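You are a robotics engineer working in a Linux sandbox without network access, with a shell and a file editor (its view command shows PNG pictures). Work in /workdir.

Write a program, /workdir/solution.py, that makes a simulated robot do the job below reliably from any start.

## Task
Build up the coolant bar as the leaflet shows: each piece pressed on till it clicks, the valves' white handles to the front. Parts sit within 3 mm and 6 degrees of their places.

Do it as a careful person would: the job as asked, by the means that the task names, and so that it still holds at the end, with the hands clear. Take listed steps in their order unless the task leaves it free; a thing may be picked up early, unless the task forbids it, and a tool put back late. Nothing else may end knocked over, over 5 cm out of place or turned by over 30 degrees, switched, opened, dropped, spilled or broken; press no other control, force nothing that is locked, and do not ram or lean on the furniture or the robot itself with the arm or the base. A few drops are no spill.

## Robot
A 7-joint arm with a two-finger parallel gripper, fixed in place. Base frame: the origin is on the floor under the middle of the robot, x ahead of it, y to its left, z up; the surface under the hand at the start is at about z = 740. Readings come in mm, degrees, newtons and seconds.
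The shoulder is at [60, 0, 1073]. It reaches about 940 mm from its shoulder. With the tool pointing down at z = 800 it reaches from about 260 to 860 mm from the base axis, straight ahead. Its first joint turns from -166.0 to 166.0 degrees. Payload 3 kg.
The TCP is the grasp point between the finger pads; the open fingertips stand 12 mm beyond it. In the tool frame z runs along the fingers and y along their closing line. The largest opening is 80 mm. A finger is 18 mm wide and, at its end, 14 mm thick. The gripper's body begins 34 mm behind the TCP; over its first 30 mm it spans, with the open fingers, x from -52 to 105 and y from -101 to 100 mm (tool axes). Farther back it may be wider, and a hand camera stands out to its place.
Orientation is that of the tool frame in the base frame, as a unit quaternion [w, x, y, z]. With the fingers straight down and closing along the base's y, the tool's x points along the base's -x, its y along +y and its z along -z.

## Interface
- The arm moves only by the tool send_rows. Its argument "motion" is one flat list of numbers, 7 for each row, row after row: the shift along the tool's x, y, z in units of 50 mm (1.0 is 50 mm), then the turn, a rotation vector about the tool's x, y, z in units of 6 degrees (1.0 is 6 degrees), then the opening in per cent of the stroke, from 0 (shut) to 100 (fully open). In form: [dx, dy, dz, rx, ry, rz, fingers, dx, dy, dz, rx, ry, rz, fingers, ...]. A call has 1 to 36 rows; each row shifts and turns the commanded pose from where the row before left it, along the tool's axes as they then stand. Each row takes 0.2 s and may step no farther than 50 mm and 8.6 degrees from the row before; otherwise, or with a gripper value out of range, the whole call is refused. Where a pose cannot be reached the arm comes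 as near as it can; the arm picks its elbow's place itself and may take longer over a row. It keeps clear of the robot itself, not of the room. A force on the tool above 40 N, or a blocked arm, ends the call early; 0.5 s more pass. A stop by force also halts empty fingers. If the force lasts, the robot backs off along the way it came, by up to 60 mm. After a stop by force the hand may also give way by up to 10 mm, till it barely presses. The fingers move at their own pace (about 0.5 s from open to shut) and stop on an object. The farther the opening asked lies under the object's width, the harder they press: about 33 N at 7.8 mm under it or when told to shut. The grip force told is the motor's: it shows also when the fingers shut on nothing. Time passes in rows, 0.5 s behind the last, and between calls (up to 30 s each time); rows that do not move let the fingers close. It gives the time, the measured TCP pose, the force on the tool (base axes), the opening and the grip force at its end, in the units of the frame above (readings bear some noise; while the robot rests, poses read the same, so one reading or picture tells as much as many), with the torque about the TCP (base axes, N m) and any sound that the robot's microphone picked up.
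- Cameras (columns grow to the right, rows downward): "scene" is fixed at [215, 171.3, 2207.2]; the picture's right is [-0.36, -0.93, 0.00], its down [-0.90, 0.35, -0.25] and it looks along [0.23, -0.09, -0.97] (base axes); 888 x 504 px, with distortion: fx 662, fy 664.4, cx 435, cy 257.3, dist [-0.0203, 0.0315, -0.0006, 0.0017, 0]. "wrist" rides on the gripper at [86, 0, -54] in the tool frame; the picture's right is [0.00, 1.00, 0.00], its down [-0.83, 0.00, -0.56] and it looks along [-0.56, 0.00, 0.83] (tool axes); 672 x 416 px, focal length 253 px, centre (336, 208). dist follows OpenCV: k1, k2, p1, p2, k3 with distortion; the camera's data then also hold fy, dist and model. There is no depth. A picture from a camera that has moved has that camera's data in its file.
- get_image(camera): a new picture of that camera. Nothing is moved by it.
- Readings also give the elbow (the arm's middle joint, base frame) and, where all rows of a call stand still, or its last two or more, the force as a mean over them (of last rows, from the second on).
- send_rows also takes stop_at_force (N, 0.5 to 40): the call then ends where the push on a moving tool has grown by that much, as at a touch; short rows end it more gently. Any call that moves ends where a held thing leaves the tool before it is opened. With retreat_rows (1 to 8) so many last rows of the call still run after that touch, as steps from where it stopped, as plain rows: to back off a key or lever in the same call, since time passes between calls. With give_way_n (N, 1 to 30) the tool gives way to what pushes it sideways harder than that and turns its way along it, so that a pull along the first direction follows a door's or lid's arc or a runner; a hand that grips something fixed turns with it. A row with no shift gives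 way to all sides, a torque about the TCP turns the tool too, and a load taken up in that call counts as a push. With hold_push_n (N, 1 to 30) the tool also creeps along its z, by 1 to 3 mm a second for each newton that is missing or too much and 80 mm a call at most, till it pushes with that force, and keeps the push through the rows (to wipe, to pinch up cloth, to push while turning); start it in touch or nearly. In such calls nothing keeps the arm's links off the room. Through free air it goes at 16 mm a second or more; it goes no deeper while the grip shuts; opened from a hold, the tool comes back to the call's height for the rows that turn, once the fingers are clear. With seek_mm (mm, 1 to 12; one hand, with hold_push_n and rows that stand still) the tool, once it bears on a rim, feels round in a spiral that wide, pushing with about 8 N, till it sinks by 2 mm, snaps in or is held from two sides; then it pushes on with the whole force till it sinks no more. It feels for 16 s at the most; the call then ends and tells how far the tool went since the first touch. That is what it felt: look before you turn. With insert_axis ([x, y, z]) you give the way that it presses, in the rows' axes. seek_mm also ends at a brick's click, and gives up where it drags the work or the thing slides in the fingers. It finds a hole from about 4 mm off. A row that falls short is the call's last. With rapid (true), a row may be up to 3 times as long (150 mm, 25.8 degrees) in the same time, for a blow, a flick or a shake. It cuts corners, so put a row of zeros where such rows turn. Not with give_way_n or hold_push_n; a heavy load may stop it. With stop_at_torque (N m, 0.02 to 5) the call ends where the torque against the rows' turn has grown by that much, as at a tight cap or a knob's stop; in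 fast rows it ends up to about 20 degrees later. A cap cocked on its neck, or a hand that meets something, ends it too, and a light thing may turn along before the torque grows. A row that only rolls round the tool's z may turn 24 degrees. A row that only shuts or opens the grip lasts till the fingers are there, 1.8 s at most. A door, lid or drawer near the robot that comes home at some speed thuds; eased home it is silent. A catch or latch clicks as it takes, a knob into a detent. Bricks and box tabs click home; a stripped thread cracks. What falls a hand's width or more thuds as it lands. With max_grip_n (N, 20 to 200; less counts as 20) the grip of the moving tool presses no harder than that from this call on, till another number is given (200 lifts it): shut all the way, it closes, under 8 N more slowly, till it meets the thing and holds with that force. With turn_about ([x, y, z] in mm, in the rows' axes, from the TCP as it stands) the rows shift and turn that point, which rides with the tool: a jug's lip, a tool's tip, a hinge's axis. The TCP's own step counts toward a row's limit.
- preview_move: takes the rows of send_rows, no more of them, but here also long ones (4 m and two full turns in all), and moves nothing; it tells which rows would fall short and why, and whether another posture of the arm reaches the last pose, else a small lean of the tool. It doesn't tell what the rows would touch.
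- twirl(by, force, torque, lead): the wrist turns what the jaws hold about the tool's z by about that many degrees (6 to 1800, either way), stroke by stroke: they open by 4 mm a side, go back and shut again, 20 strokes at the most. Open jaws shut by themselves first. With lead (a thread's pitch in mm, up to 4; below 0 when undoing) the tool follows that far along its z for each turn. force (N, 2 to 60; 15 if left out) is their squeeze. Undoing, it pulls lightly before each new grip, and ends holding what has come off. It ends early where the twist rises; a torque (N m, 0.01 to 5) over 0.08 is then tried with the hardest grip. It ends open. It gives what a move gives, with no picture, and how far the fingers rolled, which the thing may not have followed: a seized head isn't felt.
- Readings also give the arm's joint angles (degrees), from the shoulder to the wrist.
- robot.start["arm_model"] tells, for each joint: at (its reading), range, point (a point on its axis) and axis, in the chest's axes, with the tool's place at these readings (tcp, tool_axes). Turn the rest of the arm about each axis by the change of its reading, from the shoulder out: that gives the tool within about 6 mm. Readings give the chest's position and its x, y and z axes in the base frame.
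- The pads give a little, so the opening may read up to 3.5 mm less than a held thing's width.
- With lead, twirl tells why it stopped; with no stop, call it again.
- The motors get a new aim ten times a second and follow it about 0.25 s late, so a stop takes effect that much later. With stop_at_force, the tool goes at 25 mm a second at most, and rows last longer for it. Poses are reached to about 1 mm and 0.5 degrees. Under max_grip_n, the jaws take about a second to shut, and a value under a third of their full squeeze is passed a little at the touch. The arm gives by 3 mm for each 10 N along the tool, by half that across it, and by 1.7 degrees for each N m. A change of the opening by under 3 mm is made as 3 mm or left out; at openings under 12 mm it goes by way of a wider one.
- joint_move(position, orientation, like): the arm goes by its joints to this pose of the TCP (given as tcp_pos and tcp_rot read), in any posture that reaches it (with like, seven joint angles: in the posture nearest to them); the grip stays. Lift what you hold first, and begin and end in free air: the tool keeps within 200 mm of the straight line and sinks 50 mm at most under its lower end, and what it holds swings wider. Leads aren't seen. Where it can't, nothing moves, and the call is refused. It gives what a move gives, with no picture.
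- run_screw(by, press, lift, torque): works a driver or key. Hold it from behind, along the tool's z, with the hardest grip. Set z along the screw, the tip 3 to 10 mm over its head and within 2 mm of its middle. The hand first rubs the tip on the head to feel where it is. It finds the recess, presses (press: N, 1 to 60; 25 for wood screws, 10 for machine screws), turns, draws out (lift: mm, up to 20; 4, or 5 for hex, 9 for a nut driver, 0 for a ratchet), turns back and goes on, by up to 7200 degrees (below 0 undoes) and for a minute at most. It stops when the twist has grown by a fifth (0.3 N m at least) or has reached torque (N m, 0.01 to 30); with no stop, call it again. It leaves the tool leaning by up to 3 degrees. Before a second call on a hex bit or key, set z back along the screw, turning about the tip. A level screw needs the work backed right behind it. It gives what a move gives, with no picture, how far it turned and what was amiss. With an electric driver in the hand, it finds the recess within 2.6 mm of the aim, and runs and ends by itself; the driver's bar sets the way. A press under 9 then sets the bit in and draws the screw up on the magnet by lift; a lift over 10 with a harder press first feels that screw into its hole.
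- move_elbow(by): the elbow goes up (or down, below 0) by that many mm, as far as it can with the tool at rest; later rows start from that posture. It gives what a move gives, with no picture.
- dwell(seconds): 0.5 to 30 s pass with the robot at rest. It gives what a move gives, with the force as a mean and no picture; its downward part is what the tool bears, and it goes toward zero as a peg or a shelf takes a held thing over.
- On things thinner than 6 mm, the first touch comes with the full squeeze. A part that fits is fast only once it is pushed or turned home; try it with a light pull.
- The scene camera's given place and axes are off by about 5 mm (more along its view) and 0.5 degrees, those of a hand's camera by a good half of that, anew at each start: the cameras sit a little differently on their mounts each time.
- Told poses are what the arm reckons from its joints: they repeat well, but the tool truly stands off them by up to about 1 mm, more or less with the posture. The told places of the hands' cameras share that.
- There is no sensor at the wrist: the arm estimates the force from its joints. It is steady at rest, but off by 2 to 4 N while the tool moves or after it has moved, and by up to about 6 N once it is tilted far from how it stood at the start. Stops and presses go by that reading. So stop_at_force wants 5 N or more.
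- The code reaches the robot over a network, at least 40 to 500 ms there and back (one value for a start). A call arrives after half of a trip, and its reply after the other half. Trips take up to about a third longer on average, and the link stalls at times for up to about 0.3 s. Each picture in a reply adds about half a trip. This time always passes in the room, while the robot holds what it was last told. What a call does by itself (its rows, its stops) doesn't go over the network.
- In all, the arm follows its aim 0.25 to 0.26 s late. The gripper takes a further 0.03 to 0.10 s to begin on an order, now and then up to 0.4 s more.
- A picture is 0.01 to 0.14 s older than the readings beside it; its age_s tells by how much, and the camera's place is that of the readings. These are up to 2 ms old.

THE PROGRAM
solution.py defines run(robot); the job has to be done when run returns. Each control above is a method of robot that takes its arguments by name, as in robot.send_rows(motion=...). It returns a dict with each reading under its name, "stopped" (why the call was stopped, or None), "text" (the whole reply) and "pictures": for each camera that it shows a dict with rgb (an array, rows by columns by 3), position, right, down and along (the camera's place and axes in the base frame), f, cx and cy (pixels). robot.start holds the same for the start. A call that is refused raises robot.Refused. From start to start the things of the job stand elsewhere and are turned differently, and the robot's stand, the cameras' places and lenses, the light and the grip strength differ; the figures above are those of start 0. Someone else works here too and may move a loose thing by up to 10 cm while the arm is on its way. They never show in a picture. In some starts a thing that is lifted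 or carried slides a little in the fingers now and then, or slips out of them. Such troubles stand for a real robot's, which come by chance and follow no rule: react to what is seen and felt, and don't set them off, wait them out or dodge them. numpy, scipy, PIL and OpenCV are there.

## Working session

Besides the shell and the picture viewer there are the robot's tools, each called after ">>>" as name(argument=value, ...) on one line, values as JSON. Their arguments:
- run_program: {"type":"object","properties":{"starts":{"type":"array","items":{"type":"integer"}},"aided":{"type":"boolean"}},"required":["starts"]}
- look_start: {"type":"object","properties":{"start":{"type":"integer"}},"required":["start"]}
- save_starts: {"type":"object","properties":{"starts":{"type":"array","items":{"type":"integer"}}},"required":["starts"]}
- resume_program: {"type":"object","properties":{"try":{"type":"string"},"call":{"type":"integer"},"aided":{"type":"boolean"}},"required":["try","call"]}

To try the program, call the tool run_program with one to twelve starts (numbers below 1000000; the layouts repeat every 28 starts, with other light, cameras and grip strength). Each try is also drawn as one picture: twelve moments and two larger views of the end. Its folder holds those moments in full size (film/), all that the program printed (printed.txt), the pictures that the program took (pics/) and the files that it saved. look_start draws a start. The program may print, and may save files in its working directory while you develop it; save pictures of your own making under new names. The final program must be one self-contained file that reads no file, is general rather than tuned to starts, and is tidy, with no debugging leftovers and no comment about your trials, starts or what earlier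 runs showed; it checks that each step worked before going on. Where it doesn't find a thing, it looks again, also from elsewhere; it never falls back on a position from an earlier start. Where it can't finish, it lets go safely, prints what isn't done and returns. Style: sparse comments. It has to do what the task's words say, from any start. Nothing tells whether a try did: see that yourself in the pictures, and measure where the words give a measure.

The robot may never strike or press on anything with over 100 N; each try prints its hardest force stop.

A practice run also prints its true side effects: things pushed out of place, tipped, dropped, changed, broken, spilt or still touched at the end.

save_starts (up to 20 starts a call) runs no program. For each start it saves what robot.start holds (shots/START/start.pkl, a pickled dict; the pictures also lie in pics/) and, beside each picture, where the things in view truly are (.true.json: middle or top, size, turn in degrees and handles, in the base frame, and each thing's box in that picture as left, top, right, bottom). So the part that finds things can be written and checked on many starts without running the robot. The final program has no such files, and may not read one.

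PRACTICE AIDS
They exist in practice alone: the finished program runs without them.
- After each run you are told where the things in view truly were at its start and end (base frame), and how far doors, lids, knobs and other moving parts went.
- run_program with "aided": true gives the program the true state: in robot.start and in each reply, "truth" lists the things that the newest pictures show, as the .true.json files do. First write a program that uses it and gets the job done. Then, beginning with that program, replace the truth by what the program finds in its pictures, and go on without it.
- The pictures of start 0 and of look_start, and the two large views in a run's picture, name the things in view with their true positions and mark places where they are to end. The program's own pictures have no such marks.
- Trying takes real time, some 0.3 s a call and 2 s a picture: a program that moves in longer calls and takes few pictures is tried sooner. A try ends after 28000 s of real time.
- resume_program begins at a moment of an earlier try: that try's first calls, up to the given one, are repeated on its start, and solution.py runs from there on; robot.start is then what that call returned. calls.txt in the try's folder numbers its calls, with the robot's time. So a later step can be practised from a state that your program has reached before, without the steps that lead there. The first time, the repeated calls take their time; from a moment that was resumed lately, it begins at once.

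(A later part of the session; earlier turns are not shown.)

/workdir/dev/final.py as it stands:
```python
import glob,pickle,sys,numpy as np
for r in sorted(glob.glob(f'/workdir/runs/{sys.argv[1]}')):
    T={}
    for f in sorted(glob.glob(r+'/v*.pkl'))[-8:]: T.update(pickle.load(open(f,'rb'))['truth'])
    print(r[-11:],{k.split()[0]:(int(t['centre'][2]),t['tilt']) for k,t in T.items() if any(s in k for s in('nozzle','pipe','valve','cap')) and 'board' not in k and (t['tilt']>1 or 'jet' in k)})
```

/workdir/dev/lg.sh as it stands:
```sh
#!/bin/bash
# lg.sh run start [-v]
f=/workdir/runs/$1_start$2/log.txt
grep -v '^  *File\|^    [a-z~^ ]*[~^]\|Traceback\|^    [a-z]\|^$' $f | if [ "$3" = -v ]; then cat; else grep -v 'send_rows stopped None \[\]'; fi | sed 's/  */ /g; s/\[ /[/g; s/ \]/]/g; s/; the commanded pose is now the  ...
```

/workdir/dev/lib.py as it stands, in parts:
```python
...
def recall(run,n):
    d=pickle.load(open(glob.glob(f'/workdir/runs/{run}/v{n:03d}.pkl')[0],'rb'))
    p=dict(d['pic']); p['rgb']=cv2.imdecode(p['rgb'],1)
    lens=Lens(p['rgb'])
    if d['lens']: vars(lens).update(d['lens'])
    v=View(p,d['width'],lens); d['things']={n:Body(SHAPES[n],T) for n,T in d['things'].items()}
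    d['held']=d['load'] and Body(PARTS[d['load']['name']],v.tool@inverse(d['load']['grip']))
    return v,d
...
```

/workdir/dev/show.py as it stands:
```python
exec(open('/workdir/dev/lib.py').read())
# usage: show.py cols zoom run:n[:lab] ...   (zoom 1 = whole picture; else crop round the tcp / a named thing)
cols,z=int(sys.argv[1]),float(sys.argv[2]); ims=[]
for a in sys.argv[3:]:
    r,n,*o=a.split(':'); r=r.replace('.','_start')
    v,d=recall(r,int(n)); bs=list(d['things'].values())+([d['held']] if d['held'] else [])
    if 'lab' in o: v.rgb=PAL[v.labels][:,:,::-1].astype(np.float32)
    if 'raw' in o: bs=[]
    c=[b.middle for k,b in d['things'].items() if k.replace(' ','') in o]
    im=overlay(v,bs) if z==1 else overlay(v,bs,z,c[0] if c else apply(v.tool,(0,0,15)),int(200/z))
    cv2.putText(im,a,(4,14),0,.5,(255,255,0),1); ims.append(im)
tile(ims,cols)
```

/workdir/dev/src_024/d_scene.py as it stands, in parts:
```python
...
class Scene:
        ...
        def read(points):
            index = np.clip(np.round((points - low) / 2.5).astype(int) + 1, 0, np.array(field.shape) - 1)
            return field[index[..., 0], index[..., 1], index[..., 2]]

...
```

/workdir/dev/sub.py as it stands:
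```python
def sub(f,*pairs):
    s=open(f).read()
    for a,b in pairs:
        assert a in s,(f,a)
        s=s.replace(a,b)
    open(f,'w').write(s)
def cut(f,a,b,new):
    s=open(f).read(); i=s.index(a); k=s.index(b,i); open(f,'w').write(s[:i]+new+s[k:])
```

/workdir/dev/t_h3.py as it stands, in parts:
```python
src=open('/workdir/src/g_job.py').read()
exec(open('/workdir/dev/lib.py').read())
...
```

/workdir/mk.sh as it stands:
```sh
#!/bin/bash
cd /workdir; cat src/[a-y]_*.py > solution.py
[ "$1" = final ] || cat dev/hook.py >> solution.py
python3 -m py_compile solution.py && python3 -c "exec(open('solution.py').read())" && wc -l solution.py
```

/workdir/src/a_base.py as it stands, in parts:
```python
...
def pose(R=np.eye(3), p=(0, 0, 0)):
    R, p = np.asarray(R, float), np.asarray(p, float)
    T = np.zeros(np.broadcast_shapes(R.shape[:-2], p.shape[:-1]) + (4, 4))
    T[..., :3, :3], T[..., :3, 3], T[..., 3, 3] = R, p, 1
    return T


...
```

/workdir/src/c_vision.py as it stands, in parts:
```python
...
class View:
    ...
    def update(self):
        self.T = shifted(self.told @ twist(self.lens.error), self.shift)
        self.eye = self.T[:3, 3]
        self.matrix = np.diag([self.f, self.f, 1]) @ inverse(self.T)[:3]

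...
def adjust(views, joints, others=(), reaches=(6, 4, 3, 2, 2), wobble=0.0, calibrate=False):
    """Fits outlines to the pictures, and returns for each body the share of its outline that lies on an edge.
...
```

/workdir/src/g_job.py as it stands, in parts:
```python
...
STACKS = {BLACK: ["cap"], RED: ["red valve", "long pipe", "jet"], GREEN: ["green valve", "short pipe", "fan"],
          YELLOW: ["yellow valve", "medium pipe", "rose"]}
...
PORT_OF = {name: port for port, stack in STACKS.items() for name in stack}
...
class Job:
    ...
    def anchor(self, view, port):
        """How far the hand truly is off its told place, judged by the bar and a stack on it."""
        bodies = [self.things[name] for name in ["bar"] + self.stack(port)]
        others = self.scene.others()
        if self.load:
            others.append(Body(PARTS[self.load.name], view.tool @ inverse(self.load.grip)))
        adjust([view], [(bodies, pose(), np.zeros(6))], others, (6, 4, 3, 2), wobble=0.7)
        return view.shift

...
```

>>> run_program(starts=[46,47,48,49,50,51,53,54,55], aided=true)

```text
start 46: the program ran to its end; ended at 1345 s after 766 calls; force stops 0; side effects: none; picture: runs/027_start46/film.png
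truly, at the start (base frame, mm): blanking cap middle [421.0, 646.0, 752.0], turned 31.0 degrees; red valve middle [308.0, 751.0, 781.0], turned -63.0 degrees; green valve middle [183.0, 563.0, 750.0], turned -93.0 degrees; yellow valve middle [343.0, 682.0, 781.0], turned -51.0 degrees; long jointed pipe middle [751.0, 279.0, 823.0], turned -40.0 degrees; short jointed pipe middle [541.0, 321.0, 753.0], turned -71.0 degrees; medium jointed pipe middle [662.0, 395.0, 753.0], turned -170.0 degrees; jet nozzle middle [779.0, 335.0, 749.0], turned 168.0 degrees; fan nozzle middle [591.0, 418.0, 750.0], turned 151.0 degrees; rose nozzle middle [717.0, 195.0, 771.0], turned 131.0 degrees; pipe board middle [725.0, 249.0, 751.0], turned -40.0 degrees
truly, at the end (base frame, mm): blanking cap middle [433.0, 479.0, 803.0], turned -94.0 degrees; red valve middle [381.0, 519.0, 819.0], turned -45.0 degrees; green valve middle [474.0, 427.0, 820.0], turned -43.0 degrees; yellow valve middle [519.0, 381.0, 819.0], turned -45.0 degrees; long jointed pipe middle [387.0, 525.0, 906.0], turned 20.0 degrees; short jointed pipe middle [479.0, 433.0, 863.0], turned -42.0 degrees; medium jointed pipe middle [524.0, 387.0, 885.0], turned -60.0 degrees; jet nozzle middle [387.0, 525.0, 989.0], turned 1.0 degrees; fan nozzle middle [479.0, 433.0, 902.0], turned 135.0 degrees; rose nozzle middle [524.0, 386.0, 941.0], turned -84.0 degrees
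Trying again: the fingers met something on their way to the green valve.
The coolant bar is built.
t 1344.9 mounted 10

start 47: the program ran to its end; ended at 1223 s after 835 calls; force stops 0; side effects: none; picture: runs/027_start47/film.png
truly, at the start (base frame, mm): blanking cap middle [209.0, 541.0, 752.0], turned -170.0 degrees; red valve middle [241.0, 756.0, 781.0], turned -32.0 degrees; green valve middle [164.0, 611.0, 750.0], turned 46.0 degrees; yellow valve middle [307.0, 715.0, 781.0], turned -20.0 degrees; long jointed pipe middle [682.0, 315.0, 823.0], turned -45.0 degrees; short jointed pipe middle [557.0, 397.0, 753.0], turned 70.0 degrees; medium jointed pipe middle [543.0, 483.0, 753.0], turned -5.0 degrees; jet nozzle middle [616.0, 404.0, 749.0], turned -70.0 degrees; fan nozzle middle [495.0, 306.0, 750.0], turned 161.0 degrees; rose nozzle middle [707.0, 148.0, 759.0], turned 141.0 degrees; pipe board middle [654.0, 286.0, 751.0], turned -45.0 degrees
truly, at the end (base frame, mm): blanking cap middle [398.0, 514.0, 803.0], turned 121.0 degrees; red valve middle [346.0, 555.0, 819.0], turned -46.0 degrees; green valve middle [438.0, 462.0, 820.0], turned -44.0 degrees; yellow valve middle [484.0, 417.0, 819.0], turned -47.0 degrees; long jointed pipe middle [352.0, 560.0, 906.0], turned -121.0 degrees; short jointed pipe middle [443.0, 467.0, 864.0], turned -19.0 degrees; medium jointed pipe middle [490.0, 422.0, 885.0], turned -78.0 degrees; jet nozzle middle [352.0, 560.0, 990.0], turned -32.0 degrees; fan nozzle middle [443.0, 467.0, 902.0], turned 135.0 degrees; rose nozzle middle [490.0, 421.0, 940.0], turned -109.0 degrees
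Trying again: the short pipe did not click.
The coolant bar is built.
t 1223.0 mounted 10

start 48: the program ran to its end; ended at 1819 s after 1048 calls; force stops 0; side effects: none; picture: runs/027_start48/film.png
truly, at the start (base frame, mm): blanking cap middle [445.0, 632.0, 752.0], turned 128.0 degrees; red valve middle [274.0, 632.0, 761.0], turned 104.0 degrees; green valve middle [299.0, 479.0, 761.0], turned -162.0 degrees; yellow valve middle [353.0, 569.0, 781.0], turned -4.0 degrees; long jointed pipe middle [810.0, 161.0, 823.0], turned -47.0 degrees; short jointed pipe middle [659.0, 199.0, 753.0], turned -102.0 degrees; medium jointed pipe middle [676.0, 394.0, 753.0], turned -2.0 degrees; jet nozzle middle [629.0, 170.0, 749.0], turned 73.0 degrees; fan nozzle middle [767.0, 235.0, 764.0], turned -69.0 degrees; rose nozzle middle [858.0, 264.0, 759.0], turned 71.0 degrees
truly, at the end (base frame, mm): blanking cap middle [539.0, 373.0, 803.0], turned 53.0 degrees; red valve middle [488.0, 413.0, 820.0], turned -46.0 degrees; green valve middle [580.0, 322.0, 820.0], turned -46.0 degrees; yellow valve middle [626.0, 275.0, 819.0], turned -45.0 degrees; long jointed pipe middle [493.0, 419.0, 907.0], turned -87.0 degrees; short jointed pipe middle [586.0, 327.0, 864.0], turned 59.0 degrees; medium jointed pipe middle [631.0, 281.0, 885.0], turned -69.0 degrees; jet nozzle middle [494.0, 419.0, 990.0], turned -83.0 degrees; fan nozzle middle [586.0, 327.0, 902.0], turned 136.0 degrees; rose nozzle middle [631.0, 281.0, 940.0], turned -58.0 degrees; pipe board middle [780.0, 134.0, 751.0], turned -47.0 degrees
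Trying again: a move was stopped: the held thing left the tool; the commanded pose is now the measured one.
Trying again: a move was stopped: stopped in row 5: the held thing left the tool; the commanded pose is now the measured one.
The coolant bar is built.
t 1818.2 mounted 10

start 49: the program ran to its end; ended at 1049 s after 722 calls; force stops 0; side effects: none; picture: runs/027_start49/film.png
truly, at the start (base frame, mm): blanking cap middle [448.0, 610.0, 752.0], turned 120.0 degrees; red valve middle [282.0, 720.0, 781.0], turned -52.0 degrees; green valve middle [220.0, 561.0, 750.0], turned 81.0 degrees; yellow valve middle [320.0, 658.0, 765.0], turned -166.0 degrees; long jointed pipe middle [753.0, 315.0, 823.0], turned -45.0 degrees; short jointed pipe middle [548.0, 285.0, 753.0], turned -7.0 degrees; medium jointed pipe middle [662.0, 434.0, 753.0], turned -175.0 degrees; jet nozzle middle [877.0, 240.0, 749.0], turned -75.0 degrees; fan nozzle middle [619.0, 378.0, 750.0], turned -47.0 degrees; rose nozzle middle [586.0, 224.0, 759.0], turned 26.0 degrees
truly, at the end (base frame, mm): blanking cap middle [468.0, 514.0, 803.0], turned 99.0 degrees; red valve middle [417.0, 555.0, 819.0], turned -47.0 degrees; green valve middle [509.0, 463.0, 819.0], turned -42.0 degrees; yellow valve middle [555.0, 417.0, 819.0], turned -45.0 degrees; long jointed pipe middle [423.0, 560.0, 906.0], turned 166.0 degrees; short jointed pipe middle [515.0, 468.0, 863.0], turned -59.0 degrees; medium jointed pipe middle [560.0, 422.0, 885.0], turned -166.0 degrees; jet nozzle middle [423.0, 560.0, 989.0], turned -26.0 degrees; fan nozzle middle [514.0, 468.0, 901.0], turned 133.0 degrees; rose nozzle middle [561.0, 422.0, 940.0], turned 127.0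 degrees
The coolant bar is built.
t 1048.8 mounted 10

start 50: the program ran to its end; ended at 1241 s after 828 calls; force stops 0; side effects: none; picture: runs/027_start50/film.png
truly, at the start (base frame, mm): blanking cap middle [532.0, 626.0, 752.0], turned 56.0 degrees; red valve middle [298.0, 727.0, 781.0], turned -34.0 degrees; green valve middle [315.0, 619.0, 781.0], turned -46.0 degrees; yellow valve middle [362.0, 683.0, 781.0], turned -22.0 degrees; long jointed pipe middle [836.0, 273.0, 823.0], turned -47.0 degrees; short jointed pipe middle [735.0, 97.0, 753.0], turned 99.0 degrees; medium jointed pipe middle [716.0, 386.0, 753.0], turned -53.0 degrees; jet nozzle middle [578.0, 503.0, 749.0], turned -174.0 degrees; fan nozzle middle [658.0, 360.0, 750.0], turned 14.0 degrees; rose nozzle middle [709.0, 207.0, 759.0], turned -163.0 degrees
truly, at the end (base frame, mm): blanking cap middle [504.0, 479.0, 803.0], turned -101.0 degrees; red valve middle [452.0, 519.0, 819.0], turned -44.0 degrees; green valve middle [544.0, 428.0, 820.0], turned -45.0 degrees; yellow valve middle [590.0, 381.0, 820.0], turned -44.0 degrees; long jointed pipe middle [458.0, 524.0, 906.0], turned 128.0 degrees; short jointed pipe middle [550.0, 433.0, 863.0], turned -9.0 degrees; medium jointed pipe middle [596.0, 387.0, 885.0], turned -9.0 degrees; jet nozzle middle [459.0, 524.0, 989.0], turned -89.0 degrees; fan nozzle middle [550.0, 433.0, 902.0], turned 135.0 degrees; rose nozzle middle [597.0, 387.0, 941.0], turned -174.0 degrees
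Trying again: a move was stopped: the held thing left the tool; the commanded pose is now the measured one.
The coolant bar is built.
t 1241.2 mounted 10

start 51: the program ran to its end; ended at 990 s after 643 calls; force stops 0; side effects: none; picture: runs/027_start51/film.png
truly, at the start (base frame, mm): blanking cap middle [396.0, 577.0, 752.0], turned 19.0 degrees; red valve middle [359.0, 784.0, 781.0], turned -38.0 degrees; green valve middle [368.0, 676.0, 781.0], turned -50.0 degrees; yellow valve middle [420.0, 737.0, 781.0], turned -26.0 degrees; long jointed pipe middle [788.0, 350.0, 823.0], turned -45.0 degrees; short jointed pipe middle [696.0, 419.0, 758.0], turned 115.0 degrees; medium jointed pipe middle [741.0, 164.0, 753.0], turned -18.0 degrees; jet nozzle middle [707.0, 328.0, 761.0], turned 134.0 degrees; fan nozzle middle [566.0, 371.0, 750.0], turned -170.0 degrees; rose nozzle middle [724.0, 468.0, 759.0], turned 98.0 degrees
truly, at the end (base frame, mm): blanking cap middle [504.0, 550.0, 803.0], turned -137.0 degrees; red valve middle [452.0, 590.0, 819.0], turned -45.0 degrees; green valve middle [544.0, 498.0, 819.0], turned -43.0 degrees; yellow valve middle [590.0, 452.0, 820.0], turned -46.0 degrees; long jointed pipe middle [457.0, 595.0, 906.0], turned -85.0 degrees; short jointed pipe middle [549.0, 503.0, 863.0], turned -135.0 degrees; medium jointed pipe middle [597.0, 458.0, 885.0], turned -62.0 degrees; jet nozzle middle [457.0, 595.0, 989.0], turned -103.0 degrees; fan nozzle middle [549.0, 502.0, 901.0], turned 136.0 degrees; rose nozzle middle [597.0, 458.0, 940.0], turned 21.0 degrees
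The coolant bar is built.
t 989.5 mounted 10

start 53: the program ran to its end; ended at 1549 s after 842 calls; force stops 0; side effects: none; picture: runs/027_start53/film.png
truly, at the start (base frame, mm): blanking cap middle [610.0, 466.0, 752.0], turned -62.0 degrees; red valve middle [348.0, 602.0, 781.0], turned -54.0 degrees; green valve middle [298.0, 434.0, 750.0], turned -8.0 degrees; yellow valve middle [394.0, 540.0, 781.0], turned -42.0 degrees; long jointed pipe middle [762.0, 181.0, 823.0], turned -43.0 degrees; short jointed pipe middle [715.0, 198.0, 765.0], turned -14.0 degrees; medium jointed pipe middle [512.0, 383.0, 753.0], turned -73.0 degrees; jet nozzle middle [768.0, -6.0, 749.0], turned -74.0 degrees; fan nozzle middle [561.0, 493.0, 750.0], turned -30.0 degrees; rose nozzle middle [578.0, 279.0, 759.0], turned 119.0 degrees; valve board middle [345.0, 553.0, 751.0], turned -54.0 degrees
truly, at the end (base frame, mm): blanking cap middle [539.0, 444.0, 803.0], turned -127.0 degrees; red valve middle [488.0, 484.0, 819.0], turned -43.0 degrees; green valve middle [579.0, 392.0, 819.0], turned -46.0 degrees; yellow valve middle [626.0, 346.0, 819.0], turned -43.0 degrees; long jointed pipe middle [493.0, 489.0, 906.0], turned -149.0 degrees; short jointed pipe middle [584.0, 398.0, 864.0], turned -60.0 degrees; medium jointed pipe middle [631.0, 352.0, 885.0], turned -90.0 degrees; jet nozzle middle [493.0, 489.0, 989.0], turned -50.0 degrees; fan nozzle middle [584.0, 397.0, 902.0], turned 135.0 degrees; rose nozzle middle [632.0, 351.0, 940.0], turned 31.0 degrees; pipe board middle [734.0, 151.0, 751.0], turned -43.0 degrees
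The coolant bar is built.
t 1547.8 mounted 10

start 54: the program ran to its end; ended at 1288 s after 790 calls; force stops 0; side effects: none; picture: runs/027_start54/film.png
truly, at the start (base frame, mm): blanking cap middle [345.0, 776.0, 752.0], turned 69.0 degrees; red valve middle [230.0, 664.0, 765.0], turned -79.0 degrees; green valve middle [297.0, 585.0, 761.0], turned 14.0 degrees; yellow valve middle [324.0, 643.0, 766.0], turned -26.0 degrees; long jointed pipe middle [717.0, 307.0, 823.0], turned -37.0 degrees; short jointed pipe middle [552.0, 487.0, 753.0], turned -71.0 degrees; medium jointed pipe middle [742.0, 242.0, 765.0], turned -78.0 degrees; jet nozzle middle [781.0, 136.0, 749.0], turned -101.0 degrees; fan nozzle middle [556.0, 223.0, 750.0], turned -135.0 degrees; rose nozzle middle [479.0, 325.0, 759.0], turned 13.0 degrees; valve board middle [247.0, 632.0, 751.0], turned -26.0 degrees
truly, at the end (base frame, mm): blanking cap middle [433.0, 479.0, 803.0], turned 60.0 degrees; red valve middle [382.0, 519.0, 819.0], turned -44.0 degrees; green valve middle [474.0, 427.0, 820.0], turned -43.0 degrees; yellow valve middle [519.0, 382.0, 819.0], turned -45.0 degrees; long jointed pipe middle [387.0, 525.0, 906.0], turned -61.0 degrees; short jointed pipe middle [479.0, 433.0, 864.0], turned -141.0 degrees; medium jointed pipe middle [525.0, 387.0, 885.0], turned -41.0 degrees; jet nozzle middle [388.0, 524.0, 989.0], turned -65.0 degrees; fan nozzle middle [479.0, 433.0, 902.0], turned 134.0 degrees; rose nozzle middle [524.0, 387.0, 940.0], turned 98.0 degrees
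The coolant bar is built.
t 1287.8 mounted 10

start 55: the program ran to its end; ended at 1970 s after 979 calls; force stops 0; side effects: none; picture: runs/027_start55/film.png
truly, at the start (base frame, mm): blanking cap middle [376.0, 423.0, 752.0], turned -127.0 degrees; red valve middle [320.0, 588.0, 781.0], turned -65.0 degrees; green valve middle [238.0, 489.0, 758.0], turned -176.0 degrees; yellow valve middle [353.0, 518.0, 781.0], turned -53.0 degrees; long jointed pipe middle [866.0, 222.0, 823.0], turned -53.0 degrees; short jointed pipe middle [724.0, 355.0, 753.0], turned -143.0 degrees; medium jointed pipe middle [494.0, 477.0, 753.0], turned 133.0 degrees; jet nozzle middle [642.0, 396.0, 749.0], turned 172.0 degrees; fan nozzle middle [567.0, 476.0, 750.0], turned 162.0 degrees; rose nozzle middle [737.0, 49.0, 759.0], turned -149.0 degrees; valve board middle [307.0, 540.0, 751.0], turned -65.0 degrees
truly, at the end (base frame, mm): blanking cap middle [504.0, 408.0, 803.0], turned -155.0 degrees; red valve middle [452.0, 448.0, 819.0], turned -43.0 degrees; green valve middle [544.0, 357.0, 819.0], turned -46.0 degrees; yellow valve middle [590.0, 311.0, 819.0], turned -45.0 degrees; long jointed pipe middle [458.0, 454.0, 906.0], turned 127.0 degrees; short jointed pipe middle [550.0, 363.0, 863.0], turned -29.0 degrees; medium jointed pipe middle [595.0, 317.0, 885.0], turned -35.0 degrees; jet nozzle middle [458.0, 454.0, 990.0], turned -50.0 degrees; fan nozzle middle [550.0, 363.0, 901.0], turned 132.0 degrees; rose nozzle middle [595.0, 316.0, 941.0], turned -157.0 degrees
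Trying again: the medium pipe is not where it was.
Trying again: a move was stopped: the held thing left the tool; the commanded pose is now the measured one.
The coolant bar is built.
t 1969.1 mounted 10
```

```bash
cd /workdir; python3 dev/final.py '027*'; for s in 46 47 48 49 50 51 53 54 55; do echo "$s: $(dev/lg.sh 027 $s | grep -E '^ *[0-9]+ c[0-9]+ +(park|shove -> top|trim|loosen)' | grep -v TROUBLE | awk '{printf "%s %s %s; ",$3,$4,$5}' | cut -c1-300)"; done; echo == 46; dev/lg.sh 027 46 | grep -B8 -A8 -m1 "met something" | cut -c1-220; echo == 47; dev/lg.sh 027 47 | grep -B42 -A3 -m1 "did not click" | cut -c1-200; echo == 55; dev/lg.sh 027 55 | grep -B6 -A6 -m1 "not where it was" | cut -c1-200
```

```text
027_start46 {'jet': (989, 1)}
027_start47 {'jet': (990, 1)}
027_start48 {'jet': (990, 2)}
027_start49 {'jet': (989, 0)}
027_start50 {'jet': (989, 1)}
027_start51 {'jet': (989, 1)}
027_start53 {'jet': (989, 0)}
027_start54 {'jet': (989, 0)}
027_start55 {'jet': (990, 0)}
46: trim green valve; trim fan ; trim green valve; trim fan ; trim medium pipe; 
47: park  ; trim green valve; park  ; trim long pipe; trim short pipe; trim fan ; 
48: trim red valve; trim medium pipe; trim medium pipe; trim medium pipe; trim green valve; trim fan ; trim green valve; trim fan ; trim green valve; trim fan ; trim long pipe; trim long pipe; 
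49: park  ; park  ; trim yellow valve; trim short pipe; trim medium pipe; 
50: loosen ['fan'] ; shove -> top; shove -> top; park  ; trim medium pipe; trim green valve; trim fan ; trim green valve; trim fan ; 
51: trim red valve; trim medium pipe; 
53: park  ; park  ; trim green valve; trim medium pipe; trim fan ; trim green valve; trim fan ; trim green valve; trim fan ; trim jet ; 
54: trim green valve; trim yellow valve; trim short pipe; trim fan ; trim green valve; trim fan ; 
55: loosen ['medium pipe']; shove -> top; loosen ['medium pipe']; shove -> top; shove -> top; park  ; park  ; trim green valve; trim short pipe; trim medium pipe; loosen ['fan'] ; shove -> top; shove -> top; trim jet ; 
== 46
 272 c138 fit_stack -> v24 n2 sh[85] shift[-0.1 0.3 0.1] 
 272 c138 fit_stack -> v24 n2 sh[85] shift[-0.2 0.3 0.1] 
 272 c138 fit_stack -> v24 n2 sh[85] shift[-0.1 0.3 0.1] red top[0.1 -1.2] lean[0.1 -1.5] yaw-0 r0.0 m0.8 err [-0.9 0.4 -0.5] tilt 1.5/2 yaw -0
 272 c138 plan -> green valve c6.3(1.1,2.5) lean-53 z12 w25/36 tilt42 1s
 272 c138 take green valve
 283 c145 watch -> v26 err [-0.2 0.5 -0.5] tilt 93.0/93
 283 c145 plan -> green valve c3.7(0.7,2.2) lean-53 z12 w25/36 tilt41 0s
 291 c150 send_rows stopped stopped in row 5: the force on the tool changed by as much as was asked; the commanded pose now lies on the row's line, as far along as the tool got [] [194. 572.7 763.7] [-1.2, -2.3, -1.0] 36
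 291 c150 take TROUBLE the fingers met something on their way to the green valve
 291 c150 recover 
 291 c150 withdraw 
 294 c151 survey 
 336 c178 survey -> v32 eye [1.5 0.1 -0.1 16.5 13.5 0.3] missing [] 18s
 336 c178 true_up 4
 369 c187 fit_stack -> v34 n2 sh[99] shift[0.1 -0.1 -0.1] 
 369 c187 fit_stack -> v34 n2 sh[99] shift[0.1 -0.1 -0.1] 
 369 c187 fit_stack -> v34 n2 sh[99] shift[0.1 -0.1 -0.1] cap top[-0. 0.] lean[-0.1 0.1] r0.0 m0.0 err [-0.9 0.4 -0.8] tilt 0.1/0
== 47
 334 c217 fit_stack -> v38 n2 sh[89] shift[-0.6 -0.8 -0.2] 
 334 c217 fit_stack -> v38 n2 sh[88] shift[-0.4 -0.8 -0.4] gre top[0.3 1.5] lean[0.3 1.9] yaw-1 r0.1 m1.1 err [0.5 -1.2 -0.9] tilt 1.9/1 yaw -1
 334 c217 trim green valve
 334 c217 plan -> green valve c1.3(1.1,1.1) lean0 z31 w22/33 tilt2 7s
 354 c225 anchor -> [0.6 0.2 0.6]
 359 c229 close_on -> w 22.1 F [-0.5 1.9 0.6]
 376 c242 fit_stack -> v41 n2 sh[87] shift[-0.4 -0.8 -0.2] 
 376 c242 fit_stack -> v41 n2 sh[86] shift[-0.5 -0.8 -0.2] 
 376 c242 fit_stack -> v41 n2 sh[86] shift[-0.4 -0.8 -0.2] gre top[1.3 -0.2] lean[1.6 -0.3] yaw0 r-0.0 m0.9 err [1.3 -1.3 -0.3] tilt 1.7/2 yaw 0
 376 c242 plan -> yellow valve c1.6(0.7,0.6) lean-7 z31 w22/33 tilt6 3s
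 376 c242 take yellow valve
 387 c249 watch -> v43 err [0.4 -1.6 -0.7] tilt 0.0/0 yaw 1
 387 c249 plan -> yellow valve c-0.9(0.5,0.4) lean0 z31 w22/33 tilt0 3s
 397 c255 close_on -> w 22.1 F [0.6 -0.9 -0.2]
 398 c256 mount 
 404 c261 in_hand -> v44 sh0.78 moved [0.3 0. 0.3] [-0.1 1.3 0.] err [-0.9 -1.1 -0.1] tilt 1.2/1 yaw -6
 409 c263 in_hand -> v45 sh0.74 moved [-0.1 -0. 0.2] [0.1 0. 0.] err [-0. -0.2 -0.4] tilt 0.2/1 yaw -6
 409 c263 anchor -> [0.6 -1.2 0.8]
 413 c267 press tilt 1 dir [0. 0.] q [45 29 -1 117 2 33 -32] idle [1.1 0. -0.4]
 422 c277 send_rows stopped None ['heard: snap'] [0.3 0.8 0.1] [-6.3, -6.5, 14.7] 22.1
 424 c278 press -> True rot [-0. -0.2 0.1]
 424 c279 fit_stack -> v46 n1 sh[73] shift[0.7 -1.2 0.8] yel top[-0.9 2.2] lean[-1.1 2.8] yaw7 r0.3 m2.3 err [1.1 -1.2 -0.6] tilt 3.1/2 yaw 2
 425 c281 fit_stack -> v47 n1 sh[72] shift[0.6 -1.2 1.] yel top[0.1 0.4] lean[0.1 0.6] yaw0 r0.3 m0.3 err [1.1 -1.6 0.1] tilt 0.6/1 yaw 1
 430 c284 true_up 7
 441 c293 fit_stack -> v49 n2 sh[88] shift[-0.9 -0.8 0.3] 
 441 c293 fit_stack -> v49 n2 sh[91] shift[-0.9 -0.8 0.3] 
 441 c293 fit_stack -> v49 n2 sh[91] shift[-0.9 -0.9 0.4] yel top[0.6 -0.4] lean[0.8 -0.5] yaw-2 r0.4 m0.6 err [0.8 -1.9 0.1] tilt 0.9/1 yaw 0
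 441 c293 plan -> short pipe c8.2(1.0,2.5) lean-90 z28 w25/36 tilt1 3s
 441 c293 take short pipe
 455 c302 watch -> v51 err [0.2 -1.4 -0.4] tilt 90.0/90
 455 c302 plan -> short pipe c4.9(0.4,1.9) lean-90 z28 w25/36 tilt0 2s
 462 c306 close_on -> w 24.4 F [0.3 -1.7 0.6]
 464 c307 mount 
 475 c314 in_hand -> v52 sh0.59 moved [0.1 0.2 0.] [-0. 1.8 -0.1] err [-1.4 2.5 0.5] tilt 2.0/1
 482 c316 in_hand -> v53 sh0.60 moved [0.4 0.1 0.] [0. -0.2 -0.] err [-0.8 2.2 0.3] tilt 0.2/1
 482 c316 anchor -> [-0.5 -0.1 -0.4]
 486 c320 press tilt 92 dir [0.9 0.5] q [112 45 -49 132 -136 59 -166] idle [1.1 0.9 -2.1]
 489 c323 press -> False rot [0.1 0.1 -0.4]
 492 c327 press tilt 92 dir [0.9 0.5] q [111 46 -49 132 -137 59 -165] idle [0.7 0.7 -2.1]
 495 c330 press -> False rot [-0.3 -0.1 0.1]
 498 c334 press tilt 92 dir [0.9 0.5] q [112 45 -49 132 -137 60 -165] idle [0.6 1. -2.1]
 501 c337 press -> False rot [-0.1 -0.2 -0.2]
 501 c337 mount TROUBLE the short pipe did not click
 501 c337 recover 
 501 c337 withdraw 
 505 c338 park 
== 55
 110 c47 plan -> medium pipe None 4s
 110 c47 loosen ['medium pipe']
 110 c47 relocate medium pipe
 110 c47 plan -> medium pipe None 4s
 110 c47 push medium pipe
 110 c47 shove -> top False open 80 [511.5 465.5 789.] to [440.9 562.6 789.] tilt 25 5s
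 148 c53 push TROUBLE the medium pipe is not where it was
 148 c53 loosen TROUBLE the medium pipe is not where it was
 148 c53 recover 
 148 c53 withdraw 
 148 c53 survey 
 197 c81 survey -> v19 eye [0.3 0.5 -0. -10.4 24.8 -0.2] missing [] 30s
 197 c81 plan -> medium pipe None 2s
```

```bash
cd /workdir && OMP_NUM_THREADS=1 python3 dev/show.py 2 1.4 027.47:52 027.47:53; dev/lg.sh 027 47 -v | awk '$2=="c320"{f=1} f&&n<12{print;n++}' | cut -c1-170;  dev/lg.sh 027 47 | awk '$2=="c338"{f=1} f' | grep -v fit_stack | head -30 | cut -c1-170
```

```text
 486 c320 press tilt 92 dir [0.9 0.5] q [112 45 -49 132 -136 59 -166] idle [1.1 0.9 -2.1]
 487 c321 send_rows stopped None [] [0.9 0.1 13.3] [-0.1, 0.0, 3.6] 24.4
 488 c322 send_rows stopped None [] [0.9 0.7 13.3] [0.0, 1.7, 7.7] 24.4
 489 c323 send_rows stopped None [] [0.7 -0.1 14.1] [0.5, 0.8, -2.4] 24.4
 489 c323 press -> False rot [0.1 0.1 -0.4]
 492 c327 press tilt 92 dir [0.9 0.5] q [111 46 -49 132 -137 59 -165] idle [0.7 0.7 -2.1]
 493 c328 send_rows stopped None [] [-0.3 0.8 13.3] [0.2, 0.3, 1.1] 24.4
 494 c329 send_rows stopped None [] [-0. 0.8 13.2] [-1.2, 0.6, 9.5] 24.4
 495 c330 send_rows stopped None [] [0.5 0.2 13.4] [0.7, 1.1, -1.7] 24.4
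 495 c330 press -> False rot [-0.3 -0.1 0.1]
 498 c334 press tilt 92 dir [0.9 0.5] q [112 45 -49 132 -137 60 -165] idle [0.6 1. -2.1]
 499 c335 send_rows stopped None [] [-0.4 0.1 13.] [0.3, 0.3, 3.8] 24.4
 505 c338 park 
 512 c344 in_hand -> v54 sh1.00 moved [0.1 -0.1 -0.5] [-0. 0.8 0.1] err [2. 1.7 1.7] tilt 90.9/89
 518 c345 send_rows stopped stopped in row 21: the force on the tool changed by as much as was asked; the commanded pose now lies on the row's line, as far along as the t
 522 c348 survey 
 558 c377 survey -> v60 eye [-2.7 1.6 -6. 21.4 6.4 22.9] missing [] 17s
 558 c377 true_up 4
 588 c388 true_up 5
 597 c395 true_up 6
 607 c403 true_up 7
 616 c411 plan -> short pipe c5.3(1.4,1.3) lean-68 z30 w25/36 tilt23 9s
 616 c411 plan -> short pipe c5.3(1.4,1.3) lean-68 z30 w25/36 tilt23 9s
 616 c411 take short pipe
 644 c419 watch -> v70 err [2.3 0.2 -0.4] tilt 90.0/90
 644 c419 plan -> short pipe c2.8(1.0,0.9) lean-60 z32 w25/36 tilt30 2s
 653 c425 close_on -> w 24.3 F [1. 0.1 -1.3]
 654 c426 mount 
 663 c432 in_hand -> v71 sh0.91 moved [-0.3 0.2 1.4] [-0.1 1.2 0.2] err [0. -0.6 -0.9] tilt 1.5/1
 669 c434 in_hand -> v72 sh0.89 moved [-0.2 0. 0.2] [-0. -0.1 0.] err [0.1 -1.2 -1.1] tilt 0.1/1
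 669 c434 anchor -> [0.6 0.4 0.1]
 672 c438 press tilt 61 dir [-0.8 0.4] q [8 46 32 96 33 74 -131] idle [2.7 -4.4 -2.1]
 681 c447 send_rows stopped None ['heard: snap'] [0.1 -0. -0.6] [-0.3, -7.3, 16.8] 24.3
 682 c448 press -> True rot [-0.2 -0. -0.1]
 688 c454 true_up 6
 701 c464 plan -> medium pipe c7.0(1.3,0.8) lean75 z30 w25/36 tilt15 3s
 701 c464 take medium pipe
 716 c473 watch -> v78 err [0.3 -2.4 -0.4] tilt 90.0/90
 716 c473 plan -> medium pipe c4.4(0.6,1.0) lean75 z30 w25/36 tilt15 2s
 726 c479 close_on -> w 24.4 F [0.7 -1.1 1.]
 728 c480 mount 
 736 c486 in_hand -> v79 sh0.90 moved [0.5 -0.2 1.] [-0.2 -0.8 -0.6] err [-0.3 -0.7 1.] tilt 1.0/1
```

View /workdir/v/m.png

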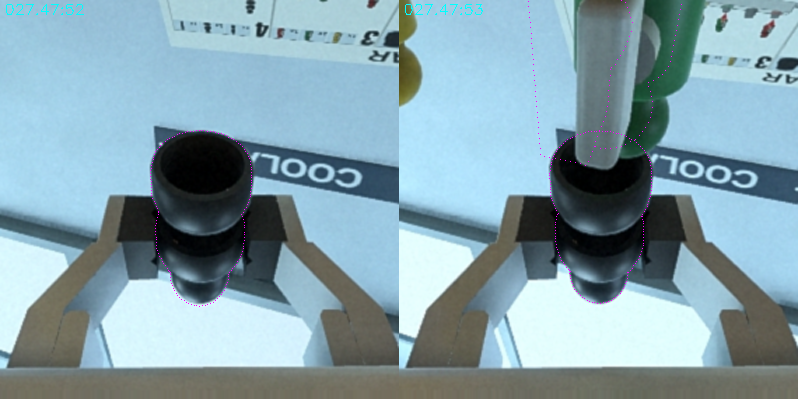

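```bash
cd /workdir && cat > dev/t_anchor.py <<'E'
exec(open('/workdir/dev/lib.py').read())
import re,os
TN={'cap':'blanking cap','jet':'jet nozzle','fan':'fan nozzle','rose':'rose nozzle',**{f'{c} pipe':f'{c} jointed pipe' for c in('long','short','medium')}}
rows=[]
for r in sorted(glob.glob('/workdir/runs/'+sys.argv[1])):
    L=open(r+'/log.txt').read().splitlines()
    for i,l in enumerate(L):
        if 'anchor ->' in l and 'in_hand' in L[i-1]:
            n=int(re.search(r' v(\d+) ',L[i-1]).group(1)); v,d=recall(os.path.basename(r),n)
            name=d['load']['name']; port=PORT_OF[name]; names=[m for m in STACKS[port] if m in d['mounted']]
            bodies=[d['things'][m] for m in ['bar']+names]; others=list(d['things'].values())+[d['held']]
            presses=0
            for m in L[i+1:]:
                if 'press ->' in m:
                    presses+=1
                    if 'True' in m: break
                if 'TROUBLE' in m: presses=9; break
            out=[]
            for reaches in ((6,4,3,2),(20,14,9,6,4,3,2)):
                v.shift=np.zeros(3); v.update()
                sh=adjust([v],[(bodies,pose(),np.zeros(6))],others,reaches,wobble=0.7); out.append((v.shift.copy(),np.array(sh)))
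            dist=np.linalg.norm(bodies[-1].middle-v.eye); diff=np.linalg.norm(out[0][0]-out[1][0]); rows.append((diff,presses,out[0][1].mean(),out[1][1].mean()))
            if diff>0.5 or presses>1 or out[0][1].max()<0.45: print(r[-11:],n,name,'presses',presses,'d',round(dist),*[f'{a} {(b*100).astype(int)}' for a,b in out],flush=True)
R=np.array(rows); print(len(R),'same',(R[:,0]<0.5).mean(),'shares',R[:,2].mean(),R[:,3].mean())
E
(OMP_NUM_THREADS=1 python3 dev/t_anchor.py '023*' > /tmp/a1.txt 2>&1 &) ; OMP_NUM_THREADS=1 python3 dev/t_anchor.py '02[67]*'; sleep 10; cat /tmp/a1.txt
```

```text
026_start24 32 green valve presses 1 d 125 [-0.1 -0.4 -0.2] [39] [-0.1 -0.5 -0.3] [41]
027_start46 40 green valve presses 1 d 138 [-0.2 -0.2 -1.1] [40] [ 0.4 -0.4 -1.4] [57]
027_start47 33 green valve presses 1 d 144 [ 1.4 -0.4  0.1] [34] [ 1.4 -0.4  0.1] [32]
027_start47 53 short pipe presses 9 d 62 [-0.5 -0.1 -0.4] [0 7] [ 3.  -2.   0.8] [ 0 28]
027_start47 99 fan presses 1 d 78 [-0.2  0.  -0.3] [0 8 3] [-0.1  0.1 -0.3] [0 6 4]
027_start48 49 short pipe presses 1 d 65 [ 0.4 -0.3 -0.2] [ 0 35] [ 0.4 -0.4 -0.4] [ 0 34]
027_start48 155 jet presses 1 d 50 [ 0.2 -0.1 -0.3] [ 0  0 40] [ 0.1 -0.2 -0.4] [ 0  0 35]
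027_start49 35 green valve presses 1 d 135 [-0.5 -0.4 -0.1] [43] [-1.4 -0.6  0.1] [46]
027_start51 50 short pipe presses 1 d 76 [-0.6  0.  -0.2] [21 42] [-0.5  0.2 -0.2] [22 50]
027_start53 35 green valve presses 1 d 157 [ 1.4 -0.2 -0.3] [42] [ 1.4 -0.2 -0.3] [50]
027_start53 64 medium pipe presses 1 d 93 [0. 0. 0.] [0 0] [0. 0. 0.] [0 0]
027_start54 21 red valve presses 1 d 213 [-0.  0.  0.] [4] [ 0.1  0.1 -0. ] [8]
027_start54 39 yellow valve presses 2 d 173 [-0.1  1.5 -0.5] [62] [-0.1  1.5 -0.5] [62]
027_start55 111 fan presses 1 d 75 [-0.2 -0.5 -0.8] [ 0 29 33] [-0.5 -0.8 -0.9] [ 0 27 32]
121 same 0.9752066115702479 shares 0.5878354460626216 0.5908638407314486
023_start61 47 yellow valve presses 2 d 177 [-1.   1.3 -1. ] [72] [-1.   1.3 -1. ] [73]
023_start61 58 short pipe presses 3 d 71 [-0.6 -0.7 -0.9] [31 59] [-0.6 -0.9 -1. ] [31 53]
023_start62 48 green valve presses 1 d 136 [ 0.2 -0.6 -0.1] [41] [ 0.4 -0.3 -0.7] [35]
023_start62 64 short pipe presses 1 d 93 [ 0.1 -0.3 -0.1] [32  8] [ 0.1 -0.3 -0.1] [36  8]
023_start63 30 cap presses 1 d 69 [-0.6  0.1 -0.8] [45] [-0.4  1.  -0.7] [49]
023_start63 123 rose presses 1 d 62 [-1.1  0.9 -0.6] [ 0  0 60] [-0.6  0.7 -1.2] [ 0  0 67]
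023_start64 46 green valve presses 1 d 131 [-0.8  0.1 -1. ] [35] [-0.9  0.4 -1.4] [35]
023_start64 128 jet presses 1 d 92 [-1.4  0.1 -1.9] [ 0  0 47] [-1.5  0.6 -2.1] [ 0  0 71]
023_start65 40 green valve presses 1 d 133 [-0.2 -0.2 -0.7] [44] [-0.2 -0.3 -0.8] [45]
023_start65 50 yellow valve presses 2 d 210 [ 0.   0.5 -0.7] [79] [ 0.   0.5 -0.7] [78]
023_start66 21 red valve presses 1 d 66 [0. 0. 0.] [0] [0. 0. 0.] [0]
023_start68 65 green valve presses 1 d 104 [ 0.2 -0.5 -0.5] [33] [ 0.2 -0.5 -0.6] [35]
023_start69 31 green valve presses 1 d 118 [-0.7 -0.7 -0.7] [35] [-0.5 -0.6 -1.2] [48]
023_start69 59 medium pipe presses 1 d 53 [-0.4  0.8 -0.5] [ 0 34] [-1.1 -0.4 -1. ] [ 0 64]
023_start70 32 green valve presses 1 d 137 [ 0.2  0.6 -0.3] [29] [ 0.2  0.9 -0.4] [35]
120 same 0.95 shares 0.5995771715089037 0.6031496364259287
```

```bash
cd /workdir && python3 - <<'E'
exec(open('dev/sub.py').read())
sub('src/g_job.py',("others, (6, 4, 3, 2), wobble=0.7)","others, (20, 14, 9, 6, 4, 3, 2), wobble=0.7)"))
E
./mk.sh; df -h /workdir | tail -1
```

```text
2228 solution.py
/dev/vda        252G   12G   71G  14% /
```

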